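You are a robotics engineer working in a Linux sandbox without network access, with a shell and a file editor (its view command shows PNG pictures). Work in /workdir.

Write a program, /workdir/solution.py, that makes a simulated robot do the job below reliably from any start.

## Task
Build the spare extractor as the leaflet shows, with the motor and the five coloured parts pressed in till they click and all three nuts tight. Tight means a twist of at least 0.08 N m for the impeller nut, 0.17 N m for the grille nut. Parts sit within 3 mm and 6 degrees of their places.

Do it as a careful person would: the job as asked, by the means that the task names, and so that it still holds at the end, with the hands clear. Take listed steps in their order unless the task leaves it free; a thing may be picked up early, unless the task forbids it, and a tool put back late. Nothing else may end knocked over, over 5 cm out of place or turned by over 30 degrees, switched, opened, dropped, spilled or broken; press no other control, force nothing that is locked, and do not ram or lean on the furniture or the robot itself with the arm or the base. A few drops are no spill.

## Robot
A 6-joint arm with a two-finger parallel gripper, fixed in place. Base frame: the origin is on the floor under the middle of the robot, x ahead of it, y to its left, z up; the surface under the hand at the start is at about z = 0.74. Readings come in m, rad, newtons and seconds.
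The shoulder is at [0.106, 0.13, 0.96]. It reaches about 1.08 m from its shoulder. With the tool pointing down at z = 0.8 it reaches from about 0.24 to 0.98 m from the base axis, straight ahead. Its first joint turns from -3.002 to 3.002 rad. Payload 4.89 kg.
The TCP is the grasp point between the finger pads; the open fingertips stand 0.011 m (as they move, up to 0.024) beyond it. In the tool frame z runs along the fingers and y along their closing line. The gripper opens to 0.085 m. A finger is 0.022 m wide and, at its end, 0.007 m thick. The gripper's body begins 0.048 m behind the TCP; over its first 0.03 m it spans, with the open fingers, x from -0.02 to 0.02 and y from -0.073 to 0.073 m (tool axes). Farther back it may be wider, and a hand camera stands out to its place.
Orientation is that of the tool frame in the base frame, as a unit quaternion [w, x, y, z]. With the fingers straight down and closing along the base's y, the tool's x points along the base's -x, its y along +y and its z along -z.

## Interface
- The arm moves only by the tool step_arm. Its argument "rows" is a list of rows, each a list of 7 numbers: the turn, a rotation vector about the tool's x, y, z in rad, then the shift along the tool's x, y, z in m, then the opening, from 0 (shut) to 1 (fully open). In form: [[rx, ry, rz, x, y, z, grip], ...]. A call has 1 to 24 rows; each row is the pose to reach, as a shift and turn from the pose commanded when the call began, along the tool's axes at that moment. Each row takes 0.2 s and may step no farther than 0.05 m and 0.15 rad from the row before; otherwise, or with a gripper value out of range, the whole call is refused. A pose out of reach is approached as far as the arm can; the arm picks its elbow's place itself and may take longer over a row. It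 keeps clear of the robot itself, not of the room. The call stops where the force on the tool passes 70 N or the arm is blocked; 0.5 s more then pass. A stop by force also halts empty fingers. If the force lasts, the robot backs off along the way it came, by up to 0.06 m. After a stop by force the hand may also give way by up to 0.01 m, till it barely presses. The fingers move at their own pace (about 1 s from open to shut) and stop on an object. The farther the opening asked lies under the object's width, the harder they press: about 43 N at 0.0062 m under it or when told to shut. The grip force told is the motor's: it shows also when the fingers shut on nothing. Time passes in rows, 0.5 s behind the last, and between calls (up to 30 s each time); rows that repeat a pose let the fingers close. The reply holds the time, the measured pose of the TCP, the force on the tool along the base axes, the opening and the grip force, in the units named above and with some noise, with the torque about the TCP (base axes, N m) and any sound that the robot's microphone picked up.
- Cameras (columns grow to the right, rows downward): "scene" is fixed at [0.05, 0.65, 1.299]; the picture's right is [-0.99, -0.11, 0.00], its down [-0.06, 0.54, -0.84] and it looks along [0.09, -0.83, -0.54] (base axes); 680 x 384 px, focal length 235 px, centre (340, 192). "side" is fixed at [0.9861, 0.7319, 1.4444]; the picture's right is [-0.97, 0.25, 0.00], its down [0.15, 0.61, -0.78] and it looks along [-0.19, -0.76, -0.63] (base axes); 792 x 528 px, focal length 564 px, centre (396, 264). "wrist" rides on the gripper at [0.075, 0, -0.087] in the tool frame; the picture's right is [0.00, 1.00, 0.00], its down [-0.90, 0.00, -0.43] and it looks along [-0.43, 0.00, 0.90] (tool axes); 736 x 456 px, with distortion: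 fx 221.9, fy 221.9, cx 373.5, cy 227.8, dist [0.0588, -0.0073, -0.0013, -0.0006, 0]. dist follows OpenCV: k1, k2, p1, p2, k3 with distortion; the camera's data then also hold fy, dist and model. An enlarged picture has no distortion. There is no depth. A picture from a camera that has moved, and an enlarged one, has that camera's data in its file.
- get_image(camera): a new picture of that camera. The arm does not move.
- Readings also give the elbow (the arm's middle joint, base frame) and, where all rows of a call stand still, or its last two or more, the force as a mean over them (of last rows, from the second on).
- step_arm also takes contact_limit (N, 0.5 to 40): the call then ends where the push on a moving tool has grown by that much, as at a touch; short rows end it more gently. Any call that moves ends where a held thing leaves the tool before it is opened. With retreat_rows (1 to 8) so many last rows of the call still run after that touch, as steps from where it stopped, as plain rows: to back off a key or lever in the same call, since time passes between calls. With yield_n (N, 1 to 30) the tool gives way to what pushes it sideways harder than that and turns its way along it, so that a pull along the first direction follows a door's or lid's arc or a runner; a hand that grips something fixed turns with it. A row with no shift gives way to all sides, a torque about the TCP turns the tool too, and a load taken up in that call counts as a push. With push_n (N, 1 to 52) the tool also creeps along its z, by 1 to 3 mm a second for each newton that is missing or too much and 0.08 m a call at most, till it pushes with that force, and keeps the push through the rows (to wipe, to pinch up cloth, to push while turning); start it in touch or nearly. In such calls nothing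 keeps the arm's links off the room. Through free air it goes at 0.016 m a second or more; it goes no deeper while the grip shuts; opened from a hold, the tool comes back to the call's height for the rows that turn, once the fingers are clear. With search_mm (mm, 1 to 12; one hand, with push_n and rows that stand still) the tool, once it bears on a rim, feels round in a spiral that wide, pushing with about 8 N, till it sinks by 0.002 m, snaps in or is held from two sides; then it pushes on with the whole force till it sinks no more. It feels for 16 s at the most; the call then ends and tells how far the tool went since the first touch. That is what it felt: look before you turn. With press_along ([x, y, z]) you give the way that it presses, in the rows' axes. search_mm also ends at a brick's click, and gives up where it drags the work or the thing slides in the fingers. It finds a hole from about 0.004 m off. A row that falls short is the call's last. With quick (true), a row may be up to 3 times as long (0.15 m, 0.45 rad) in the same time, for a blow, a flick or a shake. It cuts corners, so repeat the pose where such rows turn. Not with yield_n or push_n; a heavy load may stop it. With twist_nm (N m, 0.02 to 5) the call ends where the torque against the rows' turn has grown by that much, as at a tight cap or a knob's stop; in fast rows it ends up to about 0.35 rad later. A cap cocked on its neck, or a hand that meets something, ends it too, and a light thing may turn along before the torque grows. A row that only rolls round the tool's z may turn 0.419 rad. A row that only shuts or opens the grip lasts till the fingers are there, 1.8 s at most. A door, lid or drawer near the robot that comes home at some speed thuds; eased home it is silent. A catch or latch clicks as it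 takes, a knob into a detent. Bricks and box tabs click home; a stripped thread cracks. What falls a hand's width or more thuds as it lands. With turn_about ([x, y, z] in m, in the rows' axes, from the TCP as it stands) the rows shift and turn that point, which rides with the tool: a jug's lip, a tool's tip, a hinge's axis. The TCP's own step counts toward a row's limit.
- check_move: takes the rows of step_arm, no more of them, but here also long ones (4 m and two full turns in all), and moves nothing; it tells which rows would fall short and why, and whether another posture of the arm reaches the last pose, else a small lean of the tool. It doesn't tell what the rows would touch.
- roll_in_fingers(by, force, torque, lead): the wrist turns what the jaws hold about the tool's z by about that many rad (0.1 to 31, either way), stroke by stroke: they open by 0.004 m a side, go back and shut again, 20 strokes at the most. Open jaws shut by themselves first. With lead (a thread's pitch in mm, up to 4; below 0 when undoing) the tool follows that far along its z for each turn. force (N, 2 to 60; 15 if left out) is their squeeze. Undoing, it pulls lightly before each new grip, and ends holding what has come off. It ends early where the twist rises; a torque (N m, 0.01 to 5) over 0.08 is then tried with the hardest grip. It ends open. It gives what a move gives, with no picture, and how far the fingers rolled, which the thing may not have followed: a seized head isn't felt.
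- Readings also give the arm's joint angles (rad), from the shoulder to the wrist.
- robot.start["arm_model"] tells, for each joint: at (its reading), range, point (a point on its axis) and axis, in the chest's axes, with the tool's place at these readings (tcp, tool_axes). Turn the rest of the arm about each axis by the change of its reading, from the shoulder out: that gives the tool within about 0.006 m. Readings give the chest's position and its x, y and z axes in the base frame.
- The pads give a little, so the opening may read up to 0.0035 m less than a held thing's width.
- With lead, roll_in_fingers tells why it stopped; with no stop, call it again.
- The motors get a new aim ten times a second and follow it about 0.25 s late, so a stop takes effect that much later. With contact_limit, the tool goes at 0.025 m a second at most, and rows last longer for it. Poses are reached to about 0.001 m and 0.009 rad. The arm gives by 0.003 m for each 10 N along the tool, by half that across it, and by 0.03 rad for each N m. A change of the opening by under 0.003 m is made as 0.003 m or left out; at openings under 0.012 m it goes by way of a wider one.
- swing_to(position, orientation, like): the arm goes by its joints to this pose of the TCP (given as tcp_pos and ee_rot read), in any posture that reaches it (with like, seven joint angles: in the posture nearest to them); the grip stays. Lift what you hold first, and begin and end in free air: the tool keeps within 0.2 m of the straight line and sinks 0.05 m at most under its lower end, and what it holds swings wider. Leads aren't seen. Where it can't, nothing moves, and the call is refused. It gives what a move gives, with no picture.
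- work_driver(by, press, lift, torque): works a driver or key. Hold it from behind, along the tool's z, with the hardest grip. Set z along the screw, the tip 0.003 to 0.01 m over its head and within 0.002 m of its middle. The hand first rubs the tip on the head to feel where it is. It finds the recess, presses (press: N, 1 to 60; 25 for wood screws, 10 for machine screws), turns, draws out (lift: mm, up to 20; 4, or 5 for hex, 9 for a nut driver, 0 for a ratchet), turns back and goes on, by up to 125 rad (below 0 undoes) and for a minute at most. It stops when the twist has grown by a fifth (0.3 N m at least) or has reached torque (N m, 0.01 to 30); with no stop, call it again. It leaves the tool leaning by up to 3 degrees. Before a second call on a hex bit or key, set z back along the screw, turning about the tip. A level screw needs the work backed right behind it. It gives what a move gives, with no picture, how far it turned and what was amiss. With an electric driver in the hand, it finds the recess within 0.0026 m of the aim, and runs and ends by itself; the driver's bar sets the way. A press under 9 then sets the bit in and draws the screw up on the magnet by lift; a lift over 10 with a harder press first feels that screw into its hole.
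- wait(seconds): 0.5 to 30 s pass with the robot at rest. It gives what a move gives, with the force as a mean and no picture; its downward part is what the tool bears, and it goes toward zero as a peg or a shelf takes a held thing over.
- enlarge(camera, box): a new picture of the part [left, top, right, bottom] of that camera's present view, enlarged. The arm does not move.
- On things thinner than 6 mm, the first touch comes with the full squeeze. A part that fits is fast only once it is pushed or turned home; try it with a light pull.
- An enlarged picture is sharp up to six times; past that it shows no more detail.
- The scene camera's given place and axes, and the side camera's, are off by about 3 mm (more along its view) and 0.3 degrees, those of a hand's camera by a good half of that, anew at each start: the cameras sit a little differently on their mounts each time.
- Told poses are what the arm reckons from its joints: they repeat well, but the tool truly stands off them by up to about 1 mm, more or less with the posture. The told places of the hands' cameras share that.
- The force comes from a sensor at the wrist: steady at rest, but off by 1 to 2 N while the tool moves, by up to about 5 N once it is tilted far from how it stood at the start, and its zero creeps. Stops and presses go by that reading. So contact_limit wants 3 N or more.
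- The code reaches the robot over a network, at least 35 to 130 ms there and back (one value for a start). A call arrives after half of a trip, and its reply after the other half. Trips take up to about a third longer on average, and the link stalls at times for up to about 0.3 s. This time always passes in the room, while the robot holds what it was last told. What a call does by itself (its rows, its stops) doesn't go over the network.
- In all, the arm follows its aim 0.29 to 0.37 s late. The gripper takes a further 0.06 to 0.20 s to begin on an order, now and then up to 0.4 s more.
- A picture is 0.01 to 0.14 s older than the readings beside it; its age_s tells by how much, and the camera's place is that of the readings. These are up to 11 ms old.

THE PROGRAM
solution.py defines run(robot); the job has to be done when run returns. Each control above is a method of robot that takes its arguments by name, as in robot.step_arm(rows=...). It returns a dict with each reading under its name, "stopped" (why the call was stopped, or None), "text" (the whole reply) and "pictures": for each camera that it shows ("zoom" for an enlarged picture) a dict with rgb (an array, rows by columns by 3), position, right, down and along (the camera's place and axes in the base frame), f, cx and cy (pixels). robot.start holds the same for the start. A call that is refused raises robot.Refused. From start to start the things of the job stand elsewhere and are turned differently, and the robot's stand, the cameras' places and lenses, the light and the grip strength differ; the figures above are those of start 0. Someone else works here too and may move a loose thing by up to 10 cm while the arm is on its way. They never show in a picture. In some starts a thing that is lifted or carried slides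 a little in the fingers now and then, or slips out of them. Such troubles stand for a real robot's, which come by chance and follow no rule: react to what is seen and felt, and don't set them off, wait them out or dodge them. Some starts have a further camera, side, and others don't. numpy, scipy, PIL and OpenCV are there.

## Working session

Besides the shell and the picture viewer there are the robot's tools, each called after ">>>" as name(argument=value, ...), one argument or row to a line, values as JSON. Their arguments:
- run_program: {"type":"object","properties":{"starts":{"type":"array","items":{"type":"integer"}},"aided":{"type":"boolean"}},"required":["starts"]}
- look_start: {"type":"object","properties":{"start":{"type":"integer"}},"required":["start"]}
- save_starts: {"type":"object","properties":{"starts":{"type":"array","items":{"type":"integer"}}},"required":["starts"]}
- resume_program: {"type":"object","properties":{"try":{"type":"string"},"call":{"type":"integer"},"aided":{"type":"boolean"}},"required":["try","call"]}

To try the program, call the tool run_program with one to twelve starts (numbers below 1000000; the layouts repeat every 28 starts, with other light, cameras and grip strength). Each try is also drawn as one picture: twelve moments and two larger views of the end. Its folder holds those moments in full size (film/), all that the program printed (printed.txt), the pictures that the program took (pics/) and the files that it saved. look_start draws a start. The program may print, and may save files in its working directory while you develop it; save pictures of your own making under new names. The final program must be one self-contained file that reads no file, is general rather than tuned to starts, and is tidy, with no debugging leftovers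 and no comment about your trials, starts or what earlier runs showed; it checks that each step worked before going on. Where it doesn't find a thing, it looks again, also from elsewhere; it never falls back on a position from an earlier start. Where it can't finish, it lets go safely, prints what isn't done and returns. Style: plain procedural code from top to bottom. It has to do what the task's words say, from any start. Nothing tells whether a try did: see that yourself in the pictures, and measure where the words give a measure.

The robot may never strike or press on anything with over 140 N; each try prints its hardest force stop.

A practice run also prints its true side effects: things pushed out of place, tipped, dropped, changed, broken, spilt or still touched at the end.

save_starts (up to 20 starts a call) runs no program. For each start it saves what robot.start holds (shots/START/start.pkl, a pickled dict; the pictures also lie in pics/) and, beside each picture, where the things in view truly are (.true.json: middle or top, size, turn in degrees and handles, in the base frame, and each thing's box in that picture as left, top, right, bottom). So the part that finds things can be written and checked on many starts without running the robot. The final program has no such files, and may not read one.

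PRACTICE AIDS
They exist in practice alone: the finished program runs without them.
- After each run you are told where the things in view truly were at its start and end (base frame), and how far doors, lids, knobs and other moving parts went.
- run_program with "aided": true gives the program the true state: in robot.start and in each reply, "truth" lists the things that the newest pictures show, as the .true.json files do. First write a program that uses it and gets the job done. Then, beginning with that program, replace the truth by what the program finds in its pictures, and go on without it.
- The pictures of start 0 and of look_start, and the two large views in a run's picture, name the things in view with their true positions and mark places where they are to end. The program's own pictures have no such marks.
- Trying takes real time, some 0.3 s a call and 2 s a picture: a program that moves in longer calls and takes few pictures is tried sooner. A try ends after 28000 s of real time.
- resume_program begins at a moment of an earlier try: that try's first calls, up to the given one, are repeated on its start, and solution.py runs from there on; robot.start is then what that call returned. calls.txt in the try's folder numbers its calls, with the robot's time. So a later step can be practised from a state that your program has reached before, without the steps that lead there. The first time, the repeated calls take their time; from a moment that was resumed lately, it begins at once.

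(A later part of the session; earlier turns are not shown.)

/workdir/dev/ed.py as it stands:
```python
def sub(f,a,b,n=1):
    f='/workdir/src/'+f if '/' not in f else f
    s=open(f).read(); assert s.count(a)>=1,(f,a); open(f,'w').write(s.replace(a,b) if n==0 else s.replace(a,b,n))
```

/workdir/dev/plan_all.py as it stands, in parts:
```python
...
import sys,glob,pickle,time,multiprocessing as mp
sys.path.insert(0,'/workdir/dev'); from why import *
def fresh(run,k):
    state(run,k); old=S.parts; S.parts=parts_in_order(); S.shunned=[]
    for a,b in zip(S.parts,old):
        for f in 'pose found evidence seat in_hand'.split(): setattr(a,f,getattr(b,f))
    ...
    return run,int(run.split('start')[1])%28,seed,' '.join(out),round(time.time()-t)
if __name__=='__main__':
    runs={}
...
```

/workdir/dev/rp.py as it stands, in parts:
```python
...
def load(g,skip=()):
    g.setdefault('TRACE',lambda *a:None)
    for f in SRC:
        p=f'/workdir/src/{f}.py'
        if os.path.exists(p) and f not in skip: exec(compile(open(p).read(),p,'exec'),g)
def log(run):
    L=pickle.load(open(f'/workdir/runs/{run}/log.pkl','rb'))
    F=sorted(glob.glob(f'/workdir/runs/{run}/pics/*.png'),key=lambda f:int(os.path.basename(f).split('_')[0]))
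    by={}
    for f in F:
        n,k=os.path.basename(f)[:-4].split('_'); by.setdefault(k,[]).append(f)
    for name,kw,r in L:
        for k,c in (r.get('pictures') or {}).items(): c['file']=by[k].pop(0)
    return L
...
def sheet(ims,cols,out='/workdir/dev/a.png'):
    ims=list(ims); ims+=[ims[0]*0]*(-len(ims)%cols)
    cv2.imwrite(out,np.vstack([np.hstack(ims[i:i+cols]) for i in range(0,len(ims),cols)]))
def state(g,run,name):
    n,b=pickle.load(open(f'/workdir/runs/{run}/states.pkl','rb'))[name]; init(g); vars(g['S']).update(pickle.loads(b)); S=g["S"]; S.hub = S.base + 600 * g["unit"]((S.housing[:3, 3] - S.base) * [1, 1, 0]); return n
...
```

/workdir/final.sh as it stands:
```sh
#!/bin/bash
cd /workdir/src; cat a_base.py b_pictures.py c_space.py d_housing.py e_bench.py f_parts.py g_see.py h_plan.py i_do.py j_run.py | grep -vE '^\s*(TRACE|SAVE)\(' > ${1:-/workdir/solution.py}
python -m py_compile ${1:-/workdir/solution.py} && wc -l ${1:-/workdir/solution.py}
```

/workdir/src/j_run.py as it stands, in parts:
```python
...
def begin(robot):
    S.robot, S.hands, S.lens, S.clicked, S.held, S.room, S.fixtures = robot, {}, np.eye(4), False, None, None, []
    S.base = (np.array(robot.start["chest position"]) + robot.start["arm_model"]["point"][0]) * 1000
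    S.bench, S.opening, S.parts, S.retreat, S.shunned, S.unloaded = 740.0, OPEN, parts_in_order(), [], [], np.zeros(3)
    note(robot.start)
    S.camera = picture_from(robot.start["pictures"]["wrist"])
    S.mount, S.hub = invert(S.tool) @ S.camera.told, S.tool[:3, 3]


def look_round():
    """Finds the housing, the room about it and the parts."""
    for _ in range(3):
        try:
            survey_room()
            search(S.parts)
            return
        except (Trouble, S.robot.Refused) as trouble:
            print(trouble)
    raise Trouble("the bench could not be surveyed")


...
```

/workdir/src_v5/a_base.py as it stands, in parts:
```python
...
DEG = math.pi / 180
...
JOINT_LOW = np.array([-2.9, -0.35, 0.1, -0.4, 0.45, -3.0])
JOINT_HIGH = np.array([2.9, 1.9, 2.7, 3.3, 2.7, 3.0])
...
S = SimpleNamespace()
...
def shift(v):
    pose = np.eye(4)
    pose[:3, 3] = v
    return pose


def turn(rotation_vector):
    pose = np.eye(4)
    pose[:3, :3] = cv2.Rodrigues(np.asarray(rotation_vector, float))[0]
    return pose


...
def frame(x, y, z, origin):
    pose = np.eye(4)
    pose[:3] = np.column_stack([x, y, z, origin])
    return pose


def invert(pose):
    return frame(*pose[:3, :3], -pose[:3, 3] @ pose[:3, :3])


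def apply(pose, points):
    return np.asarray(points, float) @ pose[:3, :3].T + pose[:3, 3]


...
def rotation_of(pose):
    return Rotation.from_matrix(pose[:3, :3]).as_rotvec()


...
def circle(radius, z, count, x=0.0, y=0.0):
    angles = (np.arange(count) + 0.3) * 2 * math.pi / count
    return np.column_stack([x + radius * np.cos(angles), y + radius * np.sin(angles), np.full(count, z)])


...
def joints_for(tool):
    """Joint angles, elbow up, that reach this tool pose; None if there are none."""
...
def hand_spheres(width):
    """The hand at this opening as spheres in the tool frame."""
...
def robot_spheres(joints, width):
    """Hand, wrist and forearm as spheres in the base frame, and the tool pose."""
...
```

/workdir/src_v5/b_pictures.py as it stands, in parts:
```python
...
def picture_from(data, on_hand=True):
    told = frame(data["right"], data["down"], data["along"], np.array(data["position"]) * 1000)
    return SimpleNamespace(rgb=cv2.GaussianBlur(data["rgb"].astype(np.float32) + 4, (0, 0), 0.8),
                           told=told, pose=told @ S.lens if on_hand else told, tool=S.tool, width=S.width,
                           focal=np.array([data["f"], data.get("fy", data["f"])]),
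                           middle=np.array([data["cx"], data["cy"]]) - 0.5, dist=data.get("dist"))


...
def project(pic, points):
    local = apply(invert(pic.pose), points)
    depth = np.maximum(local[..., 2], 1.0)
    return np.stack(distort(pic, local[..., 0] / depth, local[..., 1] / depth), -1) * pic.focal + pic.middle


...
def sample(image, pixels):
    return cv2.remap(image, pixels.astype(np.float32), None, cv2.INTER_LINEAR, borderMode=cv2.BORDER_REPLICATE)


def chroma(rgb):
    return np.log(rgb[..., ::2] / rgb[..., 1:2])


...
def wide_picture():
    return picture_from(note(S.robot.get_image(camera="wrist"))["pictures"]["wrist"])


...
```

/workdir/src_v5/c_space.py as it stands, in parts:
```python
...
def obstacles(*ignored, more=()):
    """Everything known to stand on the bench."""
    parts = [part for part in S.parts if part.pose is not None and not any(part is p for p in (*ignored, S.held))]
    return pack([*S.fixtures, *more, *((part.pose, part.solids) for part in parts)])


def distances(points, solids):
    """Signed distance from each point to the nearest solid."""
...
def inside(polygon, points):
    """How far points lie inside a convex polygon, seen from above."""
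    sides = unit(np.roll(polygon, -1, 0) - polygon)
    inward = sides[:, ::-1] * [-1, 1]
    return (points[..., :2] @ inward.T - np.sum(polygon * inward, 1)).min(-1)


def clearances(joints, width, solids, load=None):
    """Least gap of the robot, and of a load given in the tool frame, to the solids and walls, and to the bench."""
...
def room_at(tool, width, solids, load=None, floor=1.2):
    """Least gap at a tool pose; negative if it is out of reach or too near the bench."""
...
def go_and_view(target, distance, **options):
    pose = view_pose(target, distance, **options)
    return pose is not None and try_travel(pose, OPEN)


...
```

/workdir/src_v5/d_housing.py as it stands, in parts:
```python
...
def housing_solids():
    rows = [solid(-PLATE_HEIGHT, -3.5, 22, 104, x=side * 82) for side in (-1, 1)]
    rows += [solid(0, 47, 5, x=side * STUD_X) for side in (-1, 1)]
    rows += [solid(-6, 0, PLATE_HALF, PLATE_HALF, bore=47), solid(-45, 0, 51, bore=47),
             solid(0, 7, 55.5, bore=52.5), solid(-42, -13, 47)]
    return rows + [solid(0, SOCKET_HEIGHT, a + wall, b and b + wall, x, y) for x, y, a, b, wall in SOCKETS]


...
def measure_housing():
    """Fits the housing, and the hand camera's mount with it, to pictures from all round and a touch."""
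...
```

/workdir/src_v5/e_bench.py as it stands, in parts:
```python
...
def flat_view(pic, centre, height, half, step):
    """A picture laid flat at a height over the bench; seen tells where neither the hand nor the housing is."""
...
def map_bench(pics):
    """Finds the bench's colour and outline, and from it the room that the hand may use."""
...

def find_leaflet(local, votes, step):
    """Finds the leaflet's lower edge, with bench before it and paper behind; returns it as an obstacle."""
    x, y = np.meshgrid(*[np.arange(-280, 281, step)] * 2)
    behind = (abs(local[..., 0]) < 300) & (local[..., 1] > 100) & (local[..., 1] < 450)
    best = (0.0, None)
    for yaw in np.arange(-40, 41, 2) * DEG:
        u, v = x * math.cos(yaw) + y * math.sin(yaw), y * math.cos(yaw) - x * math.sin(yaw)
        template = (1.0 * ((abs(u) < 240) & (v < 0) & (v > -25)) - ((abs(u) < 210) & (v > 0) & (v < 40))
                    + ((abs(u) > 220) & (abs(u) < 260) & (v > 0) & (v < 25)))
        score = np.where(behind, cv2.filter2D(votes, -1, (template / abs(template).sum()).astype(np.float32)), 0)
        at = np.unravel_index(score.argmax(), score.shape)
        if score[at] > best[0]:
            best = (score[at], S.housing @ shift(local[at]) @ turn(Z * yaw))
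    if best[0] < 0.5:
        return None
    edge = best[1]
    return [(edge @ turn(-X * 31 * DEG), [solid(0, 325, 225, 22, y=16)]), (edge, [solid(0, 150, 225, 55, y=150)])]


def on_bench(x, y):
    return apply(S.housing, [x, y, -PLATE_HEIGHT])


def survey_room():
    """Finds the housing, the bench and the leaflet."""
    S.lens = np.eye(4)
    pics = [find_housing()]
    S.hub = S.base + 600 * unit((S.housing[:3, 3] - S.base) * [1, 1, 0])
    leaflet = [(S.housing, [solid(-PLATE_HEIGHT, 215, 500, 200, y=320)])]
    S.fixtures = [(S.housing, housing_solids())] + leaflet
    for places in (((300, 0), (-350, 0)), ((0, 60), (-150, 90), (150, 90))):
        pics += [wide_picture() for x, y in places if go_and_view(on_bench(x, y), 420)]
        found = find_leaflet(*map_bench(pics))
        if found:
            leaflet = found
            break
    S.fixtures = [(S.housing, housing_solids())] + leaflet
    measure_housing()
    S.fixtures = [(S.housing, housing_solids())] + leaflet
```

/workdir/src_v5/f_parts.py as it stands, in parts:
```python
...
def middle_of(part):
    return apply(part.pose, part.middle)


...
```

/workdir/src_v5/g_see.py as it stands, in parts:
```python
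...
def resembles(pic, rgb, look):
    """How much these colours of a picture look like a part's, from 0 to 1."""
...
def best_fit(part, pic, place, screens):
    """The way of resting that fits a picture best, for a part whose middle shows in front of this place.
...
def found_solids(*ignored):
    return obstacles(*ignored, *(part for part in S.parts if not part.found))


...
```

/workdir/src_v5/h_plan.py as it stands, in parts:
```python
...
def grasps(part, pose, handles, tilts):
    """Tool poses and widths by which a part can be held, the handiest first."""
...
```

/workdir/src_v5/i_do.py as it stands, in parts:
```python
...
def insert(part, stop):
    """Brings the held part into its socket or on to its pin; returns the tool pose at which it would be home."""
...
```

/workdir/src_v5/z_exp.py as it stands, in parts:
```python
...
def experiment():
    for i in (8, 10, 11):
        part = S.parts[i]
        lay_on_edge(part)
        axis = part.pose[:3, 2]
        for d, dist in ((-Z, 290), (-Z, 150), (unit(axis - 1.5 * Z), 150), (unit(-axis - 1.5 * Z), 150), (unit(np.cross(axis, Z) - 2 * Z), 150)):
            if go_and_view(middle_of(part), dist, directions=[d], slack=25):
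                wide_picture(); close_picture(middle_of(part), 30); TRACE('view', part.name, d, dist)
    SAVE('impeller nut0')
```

View /workdir/runs/045_start307/film.png

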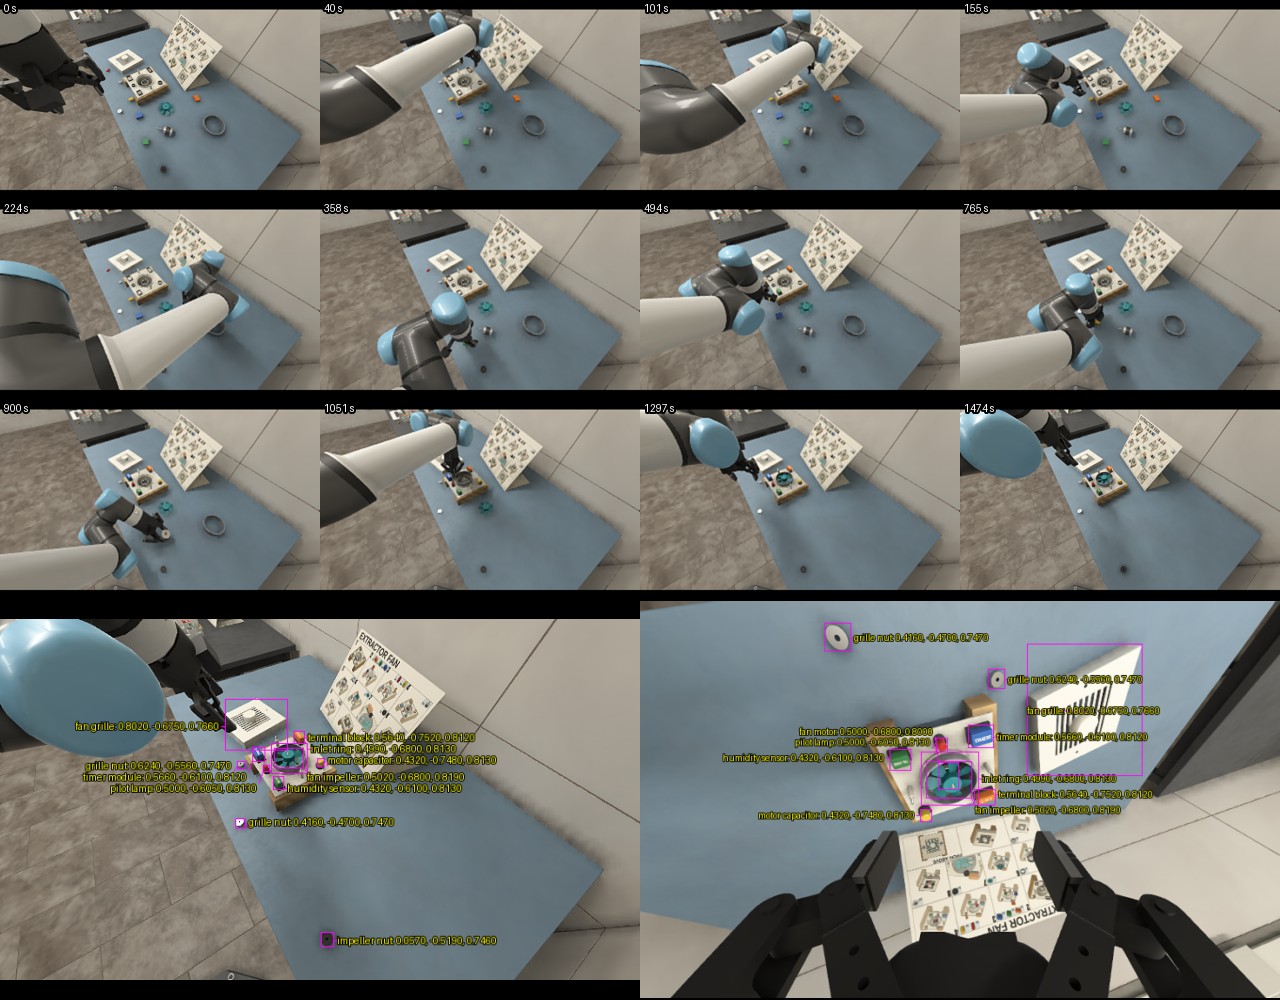

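View /workdir/runs/045_start303/film.png

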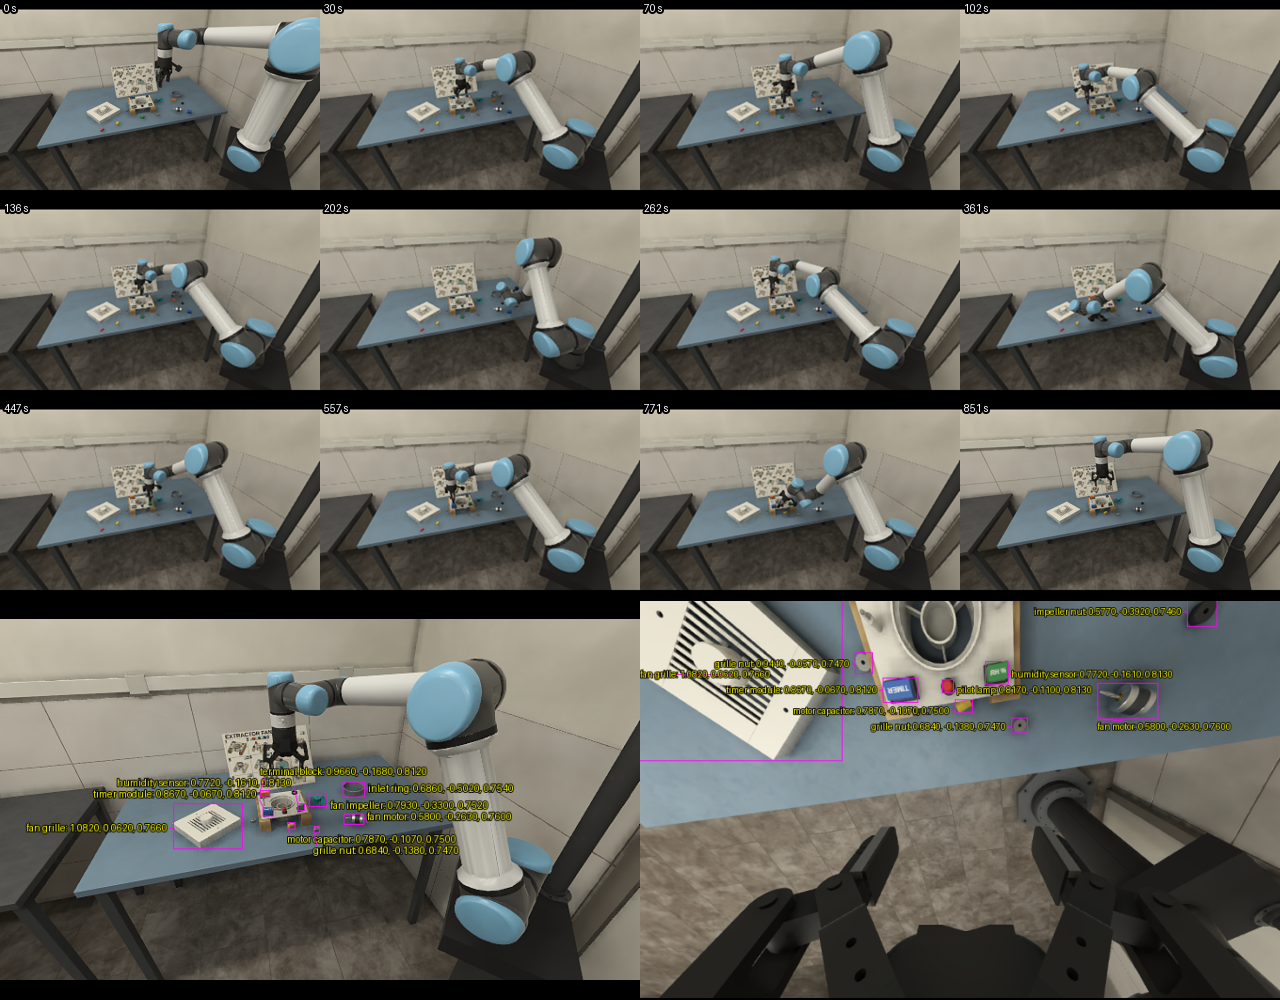

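```bash
cd /workdir; cat runs/045_start307/pics/004_wrist.json | head -40 | tr -d ' \n'; echo; cat > /tmp/t9.py <<'E'
import sys; sys.path.insert(0,'/workdir/dev')
from plan_all import *
import glob,os,json
def load_pics(run):
    out=[]
    for f in sorted(glob.glob(f'/workdir/runs/{run}/pics/*.png'),key=lambda f:int(os.path.basename(f).split('_')[0])):
        if 'scene' in f or 'side' in f: continue
        d=json.load(open(f[:-3]+'json')); out.append((f,d))
    return out
if __name__=='__main__':
  P=load_pics('045_start307'); nut=np.array([57,-519,752.]); ims=[]
  for f,d in P:
    pos=np.array(d['position'])*1000; R=np.array([d['right'],d['down'],d['along']]); l=R@(nut-pos)
    if l[2]<10: continue
    px=l[:2]/l[2]*d['f']+[d['cx'],d['cy']]; im=cv2.imread(f)
    if (px>0).all() and (px<im.shape[1::-1]).all() and np.linalg.norm(l)<480:
        print(os.path.basename(f),round(np.linalg.norm(l)),px.round())
        cv2.circle(im,px.astype(int).tolist(),int(30/l[2]*d['f']),(0,255,255),1); im=cv2.resize(im,(490,304)); cv2.putText(im,os.path.basename(f),(3,14),0,.5,(0,255,255)); ims.append(im)
  rp.sheet(ims[-12:],3)
E
python /tmp/t9.py
```

```text
{"position":[0.3834,-0.5046,1.2396],"right":[-0.2999,0.954,0.0008],"down":[0.8613,0.2704,0.4301],"along":[0.4101,0.1297,-0.9027],"f":221.9,"cx":373.5,"cy":227.8,"fy":221.9,"dist":[0.0588,-0.0073,-0.0013,-0.0006,0],"model":"radial","age_s":0.076}
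000_wrist.png 450 [302.   8.]
053_wrist.png 328 [430. 242.]
062_wrist.png 394 [478. 388.]
072_wrist.png 404 [608. 164.]
077_wrist.png 338 [341. 201.]
102_wrist.png 444 [376. 441.]
223_wrist.png 174 [255. 167.]
236_zoom.png 220 [235. 176.]
247_wrist.png 178 [257. 168.]
314_wrist.png 293 [234. 333.]
446_wrist.png 285 [334. 371.]
528_wrist.png 231 [368. 263.]
763_wrist.png 327 [431. 242.]
774_wrist.png 406 [608. 165.]
777_wrist.png 338 [342. 201.]
801_wrist.png 327 [431. 242.]
812_wrist.png 405 [610. 165.]
815_wrist.png 338 [342. 201.]
```

View /workdir/dev/a.png

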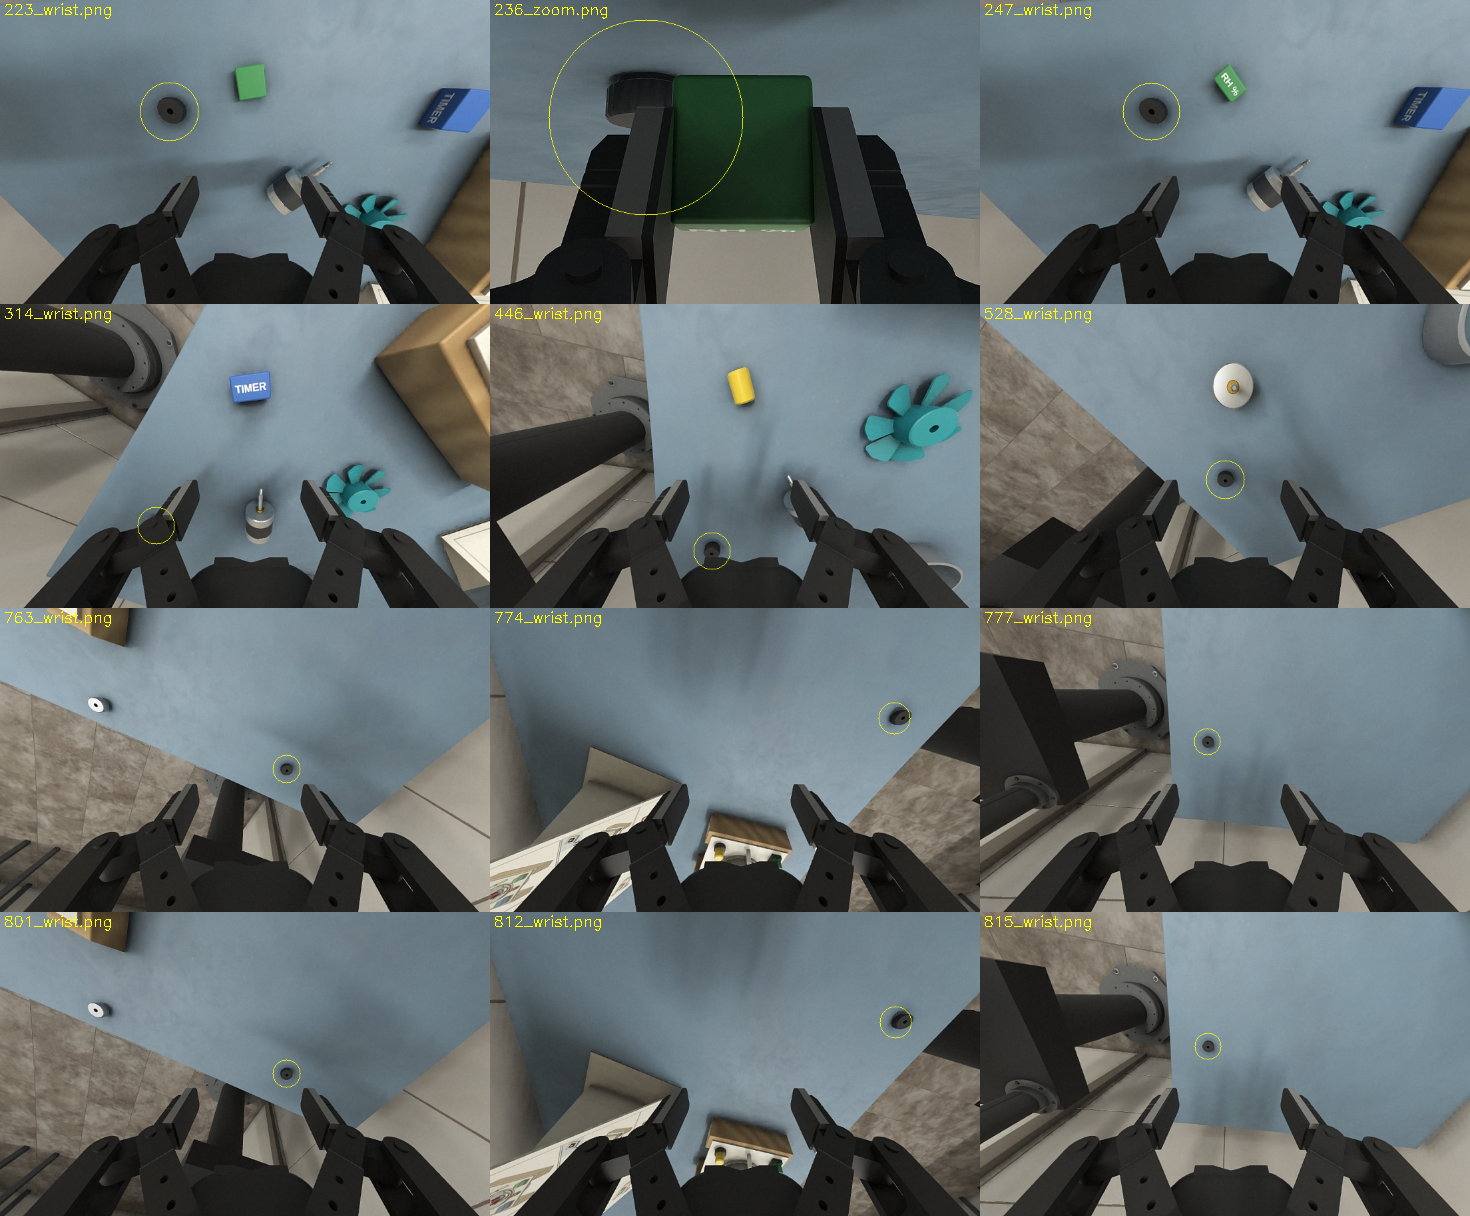

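```bash
cd /workdir; cat >> /tmp/t9.py <<'E'
def as_pic(f,d,width=85):
    d=dict(d,rgb=cv2.imread(f)[...,::-1].copy()); told=frame(d['right'],d['down'],d['along'],np.array(d['position'])*1000)
    S.tool=told@invert(S.mount); S.width=width; return picture_from(d)
E
cat > /tmp/t10.py <<'E'
import sys; sys.path.insert(0,'/tmp')
from t9 import *
import plan_all
fresh('040_start127','impeller nut0'); S.lens=np.eye(4); S.housing=shift([500,-680,799])@turn(Z*math.pi); S.bench=740.
P=load_pics('045_start307'); print([os.path.basename(f) for f,d in P[:8]])
pics=[as_pic(*p) for p in P[1:4]]
local,votes,step=map_bench(pics); print(S.top.round(), S.bench_chroma, inside(S.top,np.array([57,-519.])))
print(apply(invert(S.housing),np.c_[S.top,np.zeros(4)]).round())
part=S.parts[8]; part.in_hand=None
for f,d in P:
    if os.path.basename(f)[:3] in('223','763','777','053'):
        pic=as_pic(f,d); px=project(pic,circle(8,753,12,57,-519)); rgb=sample(pic.rgb,px[None])[0]
        t=chroma(rgb)-S.bench_chroma; print(os.path.basename(f),rgb.mean(0).round(),t.mean(0).round(2),resembles(pic,rgb,'black').mean().round(2))
im=np.hstack([((votes+1)*127).astype(np.uint8)[...,None].repeat(3,2)]+[(flat_view(p,S.housing[:3,3],0,900,4).rgb[...,::-1]*flat_view(p,S.housing[:3,3],0,900,4).seen[...,None]).clip(0,255).astype(np.uint8) for p in pics])
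cv2.imwrite('/workdir/dev/a.png',im)
E
python /tmp/t10.py
```

```text
['000_wrist.png', '004_wrist.png', '006_wrist.png', '009_wrist.png', '015_zoom.png', '018_zoom.png', '020_zoom.png', '023_zoom.png']
[[ 1196.  -428.]
 [   56.  -428.]
 [   56. -1172.]
 [ 1196. -1172.]] [-0.12  0.06] 0.9999999999999574
[[-696. -252. -799.]
 [ 444. -252. -799.]
 [ 444.  492. -799.]
 [-696.  492. -799.]]
053_wrist.png [55. 54. 52.] [ 0.12 -0.09] 1.0
223_wrist.png [52. 51. 49.] [ 0.13 -0.11] 1.0
763_wrist.png [60. 60. 58.] [ 0.12 -0.09] 1.0
777_wrist.png [61. 61. 59.] [ 0.12 -0.08] 1.0
```

View /workdir/dev/a.png

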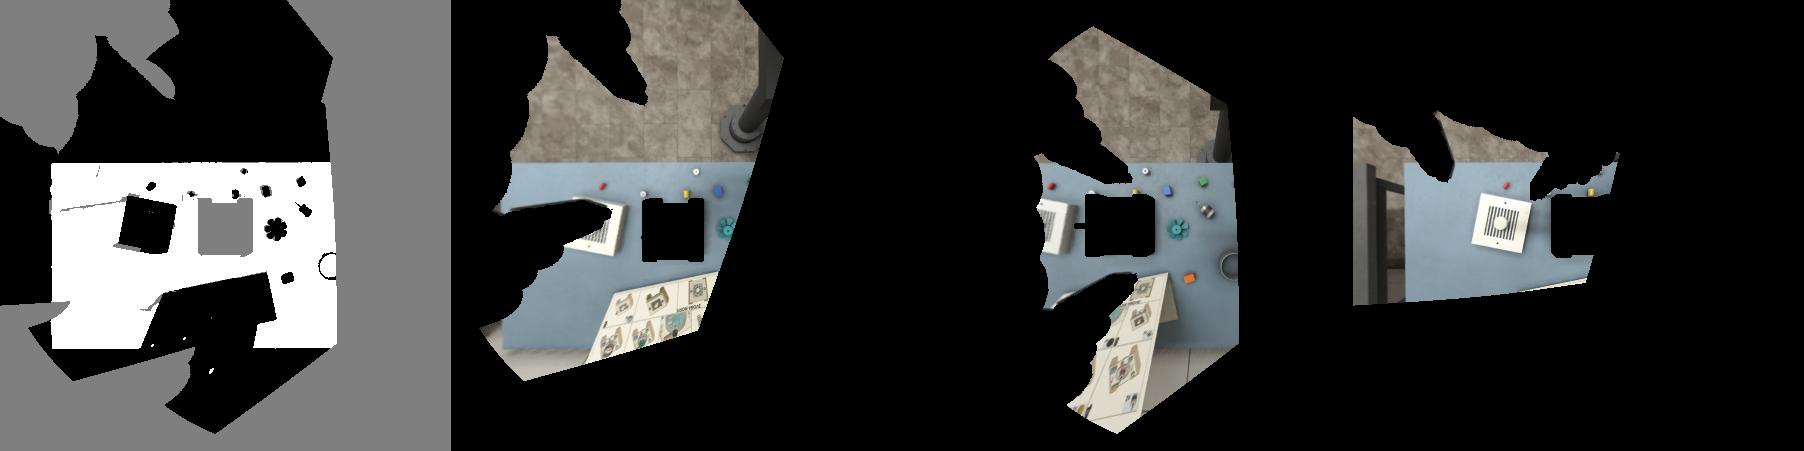

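```bash
cd /workdir; cat > /tmp/t11.py <<'E'
import sys; sys.path.insert(0,'/workdir/dev')
from plan_all import *
import glob,os
for d in sorted(glob.glob('/workdir/runs/03[278]*')):
    run=os.path.basename(d)
    try: rp.state(globals(),run,'terminal block0')
    except Exception as e: continue
    t=apply(invert(S.housing),np.c_[S.top,np.zeros(4)]); 
    print(run,int(run.split('start')[1])%28,t.min(0)[:2].round(),t.max(0)[:2].round(),'parts x',[round(f(apply(invert(S.housing),middle_of(p))[0] for p in S.parts if p.pose is not None)) for f in (min,max)],'base',apply(invert(S.housing),S.base)[:2].round())
E
python /tmp/t11.py
```

```text
032_start72 16 [-705. -248.] [501. 502.] parts x [-362, 445] base [ 358. -688.]
032_start73 17 [-694. -248.] [695. 498.] parts x [-373, 406] base [ 307. -688.]
032_start74 18 [-542. -250.] [695. 496.] parts x [-341, 480] base [ 400. -669.]
032_start75 19 [-699. -251.] [674. 502.] parts x [-314, 422] base [ 408. -537.]
032_start76 20 [-705. -248.] [697. 499.] parts x [-308, 383] base [ 408. -538.]
032_start77 21 [-703. -253.] [696. 504.] parts x [-415, 414] base [ 459. -687.]
032_start78 22 [-697. -249.] [439. 495.] parts x [-347, 422] base [ 441. -629.]
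032_start79 23 [-702. -249.] [696. 499.] parts x [-309, 370] base [ 459. -687.]
032_start80 24 [-703. -249.] [691. 497.] parts x [-328, 371] base [ 194. -737.]
032_start81 25 [-702. -252.] [696. 496.] parts x [-323, 459] base [-249. -521.]
032_start82 26 [-699. -248.] [477. 501.] parts x [-376, 423] base [ 410. -687.]
032_start83 27 [-699. -255.] [454. 496.] parts x [-302, 443] base [ 440. -680.]
037_start103 19 [-700. -253.] [457. 496.] parts x [-314, 421] base [ 408. -538.]
037_start105 21 [-701. -250.] [441. 497.] parts x [-415, 413] base [ 460. -684.]
037_start106 22 [-705. -246.] [656. 499.] parts x [-347, 422] base [ 440. -630.]
037_start108 24 [-714. -251.] [704. 505.] parts x [-328, 371] base [ 193. -738.]
037_start84 0 [-692. -249.] [692. 491.] parts x [-322, 463] base [ 457. -637.]
037_start85 1 [-704. -249.] [698. 497.] parts x [-389, 364] base [ 359. -686.]
037_start86 2 [-709. -251.] [698. 498.] parts x [-313, 439] base [ 356. -688.]
037_start87 3 [-700. -247.] [541. 502.] parts x [-373, 361] base [ 306. -638.]
037_start88 4 [-700. -252.] [511. 498.] parts x [-385, 431] base [ 358. -737.]
037_start90 6 [-694. -250.] [442. 490.] parts x [-307, 442] base [ 458. -687.]
037_start92 8 [-701. -251.] [698. 497.] parts x [-416, 376] base [ 457. -637.]
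037_start96 12 [-715. -250.] [701. 505.] parts x [-239, 451] base [ 407. -738.]
038_start117 5 [-710. -248.] [695. 505.] parts x [-277, 389] base [ 357. -788.]
038_start119 7 [-703. -250.] [690. 499.] parts x [-413, 492] base [ 151. -720.]
038_start121 9 [-702. -247.] [695. 497.] parts x [-315, 473] base [ 458. -688.]
038_start122 10 [-701. -250.] [697. 497.] parts x [-401, 431] base [ 201. -469.]
038_start123 11 [-698. -248.] [695. 498.] parts x [-350, 379] base [ 458. -637.]
038_start125 13 [-701. -251.] [670. 504.] parts x [-245, 415] base [ 439. -731.]
038_start126 14 [-709. -248.] [695. 501.] parts x [-407, 367] base [ 307. -788.]
038_start127 15 [-704. -253.] [693. 501.] parts x [-249, 446] base [  -1. -671.]
038_start128 16 [-702. -248.] [699. 498.] parts x [-362, 445] base [ 357. -688.]
038_start129 17 [-696. -253.] [693. 491.] parts x [-373, 406] base [ 309. -688.]
038_start130 18 [-719. -252.] [688. 509.] parts x [-340, 480] base [ 401. -670.]
038_start132 20 [-692. -246.] [660. 491.] parts x [-308, 383] base [ 409. -536.]
```

```bash
cd /workdir; cat > /tmp/e.py <<'E'
import sys; sys.path.insert(0,'/workdir/dev')
from ed import sub
sub('e_bench.py','''def find_leaflet(''','''def unseen_ends(local, votes):
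    """Places past those ends of the bench's map beyond which nothing has been seen yet."""
    ends, places = apply(invert(S.housing), np.c_[S.top, np.zeros(4)])[:, 0], []
    for end in (ends.min() - 30, ends.max() + 30):
        strip = (abs(local[..., 0] - end) < 15) & (abs(local[..., 1]) < 200)
        if np.sum(votes[strip] < 0) < 0.5 * strip.sum():
            places.append((end + 90 * np.sign(end), 0))
    return places


def find_leaflet(''')
sub('e_bench.py','''    for places in (((300, 0), (-350, 0)), ((0, 60), (-150, 90), (150, 90))):
        pics += [wide_picture() for x, y in places if go_and_view(on_bench(x, y), 420)]
        found = find_leaflet(*map_bench(pics))
        if found:
            leaflet = found
            break
    S.fixtures = [(S.housing, housing_solids())] + leaflet
    measure_housing()
    S.fixtures = [(S.housing, housing_solids())] + leaflet
''','''    places = [(300, 0), (-350, 0)]
    for _ in range(3):
        pics += [wide_picture() for x, y in places if go_and_view(on_bench(x, y), 420)]
        local, votes, step = map_bench(pics)
        found = find_leaflet(local, votes, step)
        S.fixtures[1:] = found or leaflet
        places = unseen_ends(local, votes) + ([] if found else [(0, 60), (-150, 90), (150, 90)])
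    measure_housing()
    S.fixtures[0] = (S.housing, housing_solids())
''')
sub('e_bench.py','''    for _ in range(3):
        pics += [wide''','''    for _ in range(3):
        if not places:
            break
        pics += [wide''')
E
python /tmp/e.py; tail -22 src/e_bench.py; cat > /tmp/t12.py <<'E'
import sys; sys.path.insert(0,'/tmp')
from t9 import *
P=load_pics('045_start303'); ims=[cv2.resize(cv2.imread(f),(490,304)) for f,d in P[-21:-15]]; print([os.path.basename(f) for f,d in P[-21:-15]]); rp.sheet(ims,3)
E
python /tmp/t12.py; cat dev/plan_all.py | head -30; tail -45 runs/045_start303/calls.txt | tr '\n' ';'
```

```text
def on_bench(x, y):
    return apply(S.housing, [x, y, -PLATE_HEIGHT])


def survey_room():
    """Finds the housing, the bench and the leaflet."""
    S.lens = np.eye(4)
    pics = [find_housing()]
    S.hub = S.base + 600 * unit((S.housing[:3, 3] - S.base) * [1, 1, 0])
    leaflet = [(S.housing, [solid(-PLATE_HEIGHT, 215, 500, 200, y=320)])]
    S.fixtures = [(S.housing, housing_solids())] + leaflet
    places = [(300, 0), (-350, 0)]
    for _ in range(3):
        if not places:
            break
        pics += [wide_picture() for x, y in places if go_and_view(on_bench(x, y), 420)]
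        local, votes, step = map_bench(pics)
        found = find_leaflet(local, votes, step)
        S.fixtures[1:] = found or leaflet
        places = unseen_ends(local, votes) + ([] if found else [(0, 60), (-150, 90), (150, 90)])
    measure_housing()
    S.fixtures[0] = (S.housing, housing_solids())
['456_zoom.png', '459_zoom.png', '462_wrist.png', '463_zoom.png', '467_zoom.png', '470_wrist.png']
import os; os.environ['OMP_NUM_THREADS']=os.environ['OPENBLAS_NUM_THREADS']='1'
import sys,glob,pickle,time,multiprocessing as mp
sys.path.insert(0,'/workdir/dev'); from why import *
def fresh(run,k):
    state(run,k); old=S.parts; S.parts=parts_in_order(); S.shunned=[]
    for a,b in zip(S.parts,old):
        for f in 'pose found evidence seat in_hand'.split(): setattr(a,f,getattr(b,f))
def one(job):
    run,seed=job; rng=np.random.default_rng(seed); st=pickle.load(open(f'/workdir/runs/{run}/states.pkl','rb'))
    fresh(run,'terminal block0'); out=[]; t=time.time()
    for part in S.parts:
        if part.pose is None: continue
        c=middle_of(part)
        if seed: part.pose=shift(rng.normal(0,1.2,3)*[1,1,0])@turn_about(c,Z*rng.normal(0,.03))@part.pose
        if seed and part.ends and rng.uniform()<.5: part.pose=end_for_end(part,part.pose)
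    if seed: S.fixtures[1:]=[(shift(d)@p,r) for d in [rng.normal(0,4,3)*[1,1,0]] for p,r in S.fixtures[1:]]
    for part in S.parts:
        s=''
        while part.pose is not None and part.seat is None and len(s)<8:
            m=choose_move(part)
            if m is None:
                try: tool,way=plan_drag(part); part.pose=shift(way)@part.pose; s+='D'; continue
                except Trouble: s+='FAIL'; part.pose=None; part.found=False; break
            mv,a,b=m; s+=('!' if mv is not part else '')+str([r[0] for r in ROOMS].index(round((a.opening-a.width)/2,1)))
            mv.pose=b.pose; mv.seat=b.seat
        out.append(s)
    return run,int(run.split('start')[1])%28,seed,' '.join(out),round(time.time()-t)
if __name__=='__main__':
    runs={}
    for d in sorted(glob.glob('/workdir/runs/*')):
411 754.7 s step_arm;412 754.8 s enlarge;413 761.8 s step_arm;414 763.3 s step_arm;415 763.3 s get_image;416 763.4 s enlarge;417 769.3 s step_arm;418 770.7 s step_arm;419 770.8 s enlarge;420 777.8 s step_arm;421 779.2 s step_arm;422 779.3 s get_image;423 779.4 s enlarge;424 785.2 s step_arm;425 786.7 s step_arm;426 786.8 s enlarge;427 793.7 s step_arm;428 795.2 s step_arm;429 795.2 s get_image;430 795.4 s enlarge;431 801.2 s step_arm;432 802.7 s step_arm;433 802.7 s enlarge;434 809.7 s step_arm;435 811.2 s step_arm;436 811.2 s get_image;437 811.3 s enlarge;438 817.2 s step_arm;439 818.6 s step_arm;440 818.7 s enlarge;441 825.6 s step_arm;442 827.0 s step_arm;443 827.1 s get_image;444 827.2 s enlarge;445 833.1 s step_arm;446 834.5 s step_arm;447 834.7 s enlarge;448 841.6 s step_arm;449 843.0 s step_arm;450 843.1 s get_image;451 843.2 s enlarge;452 846.3 s step_arm;453 846.3 s get_image;454 846.4 s enlarge;455 850.8 s step_arm;
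```

View /workdir/dev/a.png

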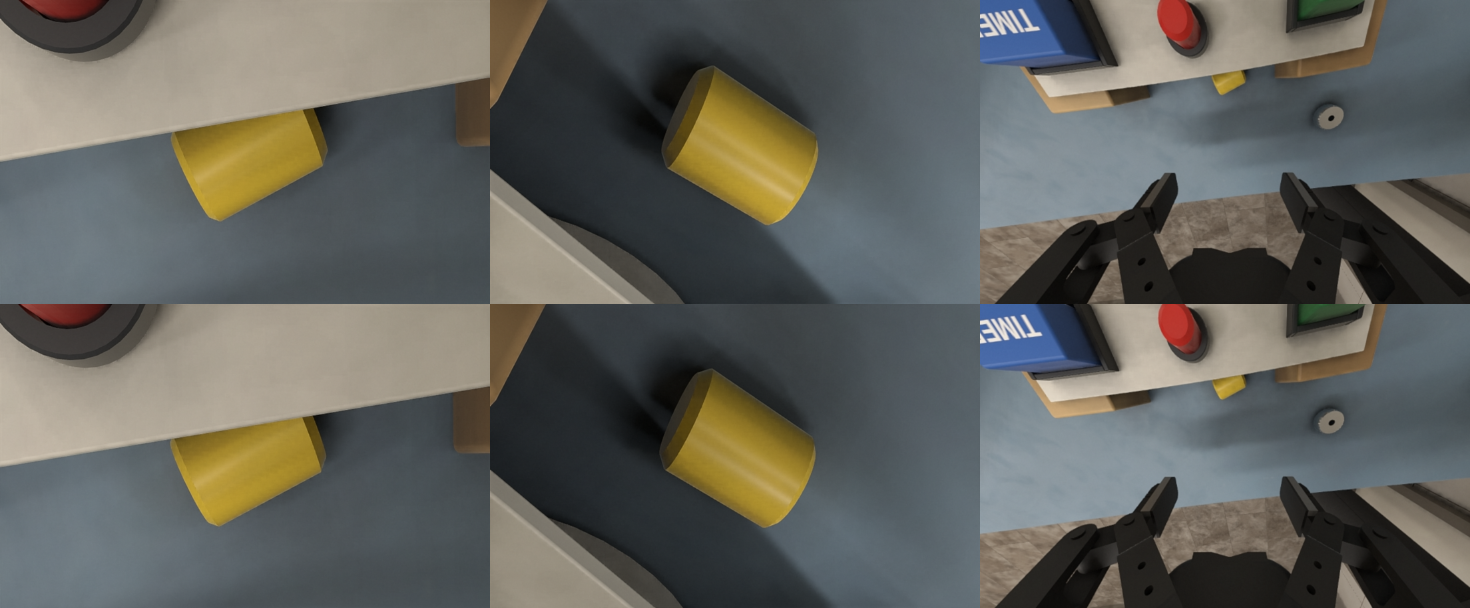

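```bash
cd /workdir; cat dev/why.py; cat > /tmp/t13.py <<'E'
import sys; sys.path.insert(0,'/tmp')
from t9 import *
fresh('032_start79','capacitor0'); part=S.parts[4]; print(S.housing[:3,3],rotation_of(S.housing)/DEG)
for f,d in load_pics('045_start303')[-20:-19]:
    pic=as_pic(f,d); fit=best_fit(part,pic,np.array([787,-107,750.]),found_solids(part)); print(fit.quality, (invert(S.housing)@fit.pose).round(2))
part.pose=fit.pose; others=obstacles(part)
pickle.dump(part.pose,open('/tmp/cap.pkl','wb'))
tilts=(0,10,20,32,45,52,57,62,66,70,75)
for tool,width in grasps(part,part.pose,part.handles+part.tips,tilts):
    r=[room_at(tool,w,others) for w in (width,width+4,width+8)]
    if max(r)>-6 and r[0]!=-1: print(round(math.degrees(math.acos(-tool[2,2]))),width,'cam up' if tool[2,0]>0 else 'cam down',np.round(r,1))
E
python /tmp/t13.py
```

```text
import sys; sys.path.insert(0,'/workdir/dev'); import rp, cv2, numpy as np, pickle
np.set_printoptions(precision=2,suppress=True,linewidth=200,legacy='1.25')
rp.load(globals())
def why(goal,width,rises=(0,40,115,270)):
    solids, load = obstacles(), None if S.held is None else apply(S.held.in_hand, S.held.skin)
    lowest, target = min(S.tool[2, 3], goal[2, 3]), joints_for(goal)
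    print('from',S.joints,S.tool[:3,3],'to',target,goal[:3,3])
    for rise in rises:
        lifts = [raised(pose, lowest + rise) for pose in (S.tool, goal) if pose[2, 3] < lowest + rise]
        if any(j is None for j in lifts): print(rise,'unreach',[j is None for j in lifts]); continue
        route=[S.joints,*lifts,target]
        for w in {round(S.width),round(width or S.width)}:
            ends = [(arm_frames(joints)[-1][:3, 3], min(clearances(joints, w, solids, load))) for joints in (route[0], route[-1])]
            bad=None
            for i,(a,b) in enumerate(zip(route,route[1:])):
                for joints in joint_path(a,b,12,0.1):
                    place = arm_frames(joints)[-1][:3, 3]; needed = min([14.0] + [gap - 0.7 + 0.1 * np.linalg.norm(place - point) for point, gap in ends]); c=clearances(joints,w,solids,load)
                    if min(c)<needed and not bad: bad=(i,place.round(),np.round(c,1),round(needed,1),[round(e[1],1) for e in ends])
            print(rise,w,bad)
def state(run,name): return rp.state(globals(),run,name)
[ 870.35 -162.07  798.92] [   0.      0.   -135.05]
0.9089090771731951 [[  -0.32   -0.      0.95    8.29]
 [   0.95    0.      0.32 -103.5 ]
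 [  -0.      1.      0.    -49.21]
 [   0.      0.      0.      1.  ]]
```

```bash
cd /workdir; cat >> /tmp/t13.py <<'E'
print('---')
for tool,width in grasps(part,part.pose,[(13.5*Z,Z,27,7)],tilts):
    j=joints_for(tool); pts,rad,_=robot_spheres(j,width+4); d=distances(pts,others)-rad; k=d.argmin(); n=len(hand_spheres(width))
    zz=tool[:3,2]@S.housing[:3,:3]
    if zz[1]>-.1: print(round(math.degrees(math.acos(-tool[2,2]))),'cam up' if tool[2,0]>0 else 'cam down',np.round(clearances(j,width+4,others),1),apply(invert(tool),pts[k]).round(),apply(invert(S.housing),pts[k]).round(),rad[k],j.round(1))
E
python /tmp/t13.py
```

```text
[ 870.35 -162.07  798.92] [   0.      0.   -135.05]
0.9089090771731951 [[  -0.32   -0.      0.95    8.29]
 [   0.95    0.      0.32 -103.5 ]
 [  -0.      1.      0.    -49.21]
 [   0.      0.      0.      1.  ]]
---
0 cam down [-11.9   3.1] [ -8. -45. -37.] [ 61. -77.   4.] 8.0 [-0.3  0.8  1.4  2.2  1.6  0.1]
10 cam down [-10.5   3.1] [ -8. -41. -28.] [ 59. -84.  -2.] 8.0 [-0.3  0.8  1.6  2.5  1.6  0.1]
20 cam down [-9.6  3.1] [ -8. -41. -28.] [ 61. -89.  -2.] 8.0 [-0.3  0.8  1.7  2.8  1.6  0.1]
32 cam down [-9.2  3. ] [  0. -41. -28.] [  66. -103.   -7.] 8.0 [-0.3  0.8  1.8  3.1  1.7  0.1]
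```

```bash
cd /workdir; nproc; cat > /tmp/t14.py <<'E'
import sys; sys.path.insert(0,'/tmp')
from t9 import *
fresh('032_start79','capacitor0'); part=S.parts[4]; part.pose=pickle.load(open('/tmp/cap.pkl','rb')); others=obstacles(part)
JOINT_HIGH[3]=4.2; JOINT_HIGH[5]=3.2; JOINT_LOW[5]=-3.2
tilts=(32,38,42,45,48,52,57,62,66,70,75)
for tool,width in grasps(part,part.pose,part.handles+part.tips,tilts):
    j=joints_for(tool); pts,rad,_=robot_spheres(j,width+4); d=distances(pts,others)-rad; k=d.argmin(); lo=(pts[:,2]-rad).argmin()
    if d[k]>-5: print(round(math.degrees(math.acos(-tool[2,2]))),width,'cam up' if tool[2,0]>0 else 'cam down',np.round(clearances(j,width+4,others),1),apply(invert(tool),pts[k]).round(),apply(invert(S.housing),pts[k]).round(),rad[k],'low',rad[lo],j.round(2))
E
python /tmp/t14.py
```

```text
2
45 27 cam up [-4.2  3. ] [  8.  41. -28.] [  67. -108.   -7.] 8.0 low 0.0 [-0.29  0.88  1.87  3.53  1.69 -3.02]
48 27 cam up [-1.8  3. ] [  8.  41. -28.] [  68. -110.   -8.] 8.0 low 0.0 [-0.28  0.91  1.88  3.62  1.7  -3.03]
52 27 cam up [1.4 3. ] [  8.  41. -28.] [  69. -113.  -10.] 8.0 low 0.0 [-0.28  0.94  1.88  3.73  1.71 -3.03]
45 27 cam down [-4.2  3. ] [ -8. -41. -28.] [  67. -108.   -7.] 8.0 low 0.0 [-0.29  0.88  1.87  3.53  1.69  0.12]
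57 27 cam up [5.1 0.6] [  8.  41. -28.] [  70. -117.  -13.] 8.0 low 56.0 [-0.28  0.99  1.88  3.86  1.72 -3.04]
48 27 cam down [-1.8  3. ] [ -8. -41. -28.] [  68. -110.   -8.] 8.0 low 0.0 [-0.28  0.91  1.88  3.62  1.7   0.12]
62 27 cam up [  6.5 -24.3] [ 2. 24. -4.] [  50. -108.  -32.] 4.5 low 56.0 [-0.27  1.05  1.87  4.    1.74 -3.05]
52 27 cam down [1.4 2.7] [ -8. -41. -28.] [  69. -113.  -10.] 8.0 low 11.0 [-0.28  0.94  1.88  3.73  1.71  0.11]
66 27 cam up [  6.5 -44.4] [ 7. 24. -4.] [  50. -108.  -28.] 4.5 low 56.0 [-0.27  1.1   1.85  4.1   1.74 -3.06]
70 27 cam up [  6.6 -64.5] [-2. 24.  2.] [  50. -108.  -41.] 4.5 low 56.0 [-0.26  1.14  1.83  4.19  1.75 -3.07]
57 27 cam down [ 5.1 -9. ] [ -8. -41. -28.] [  70. -117.  -13.] 8.0 low 11.0 [-0.28  0.99  1.88  3.86  1.72  0.1 ]
62 27 cam down [  6.5 -24.3] [ -2. -24.  -4.] [  50. -108.  -32.] 4.5 low 56.0 [-0.27  1.05  1.87  4.    1.74  0.09]
66 27 cam down [  6.5 -44.4] [ -7. -24.  -4.] [  50. -108.  -28.] 4.5 low 56.0 [-0.27  1.1   1.85  4.1   1.74  0.08]
70 27 cam down [  6.6 -64.5] [  2. -24.   2.] [  50. -108.  -41.] 4.5 low 56.0 [-0.26  1.14  1.83  4.19  1.75  0.07]
```

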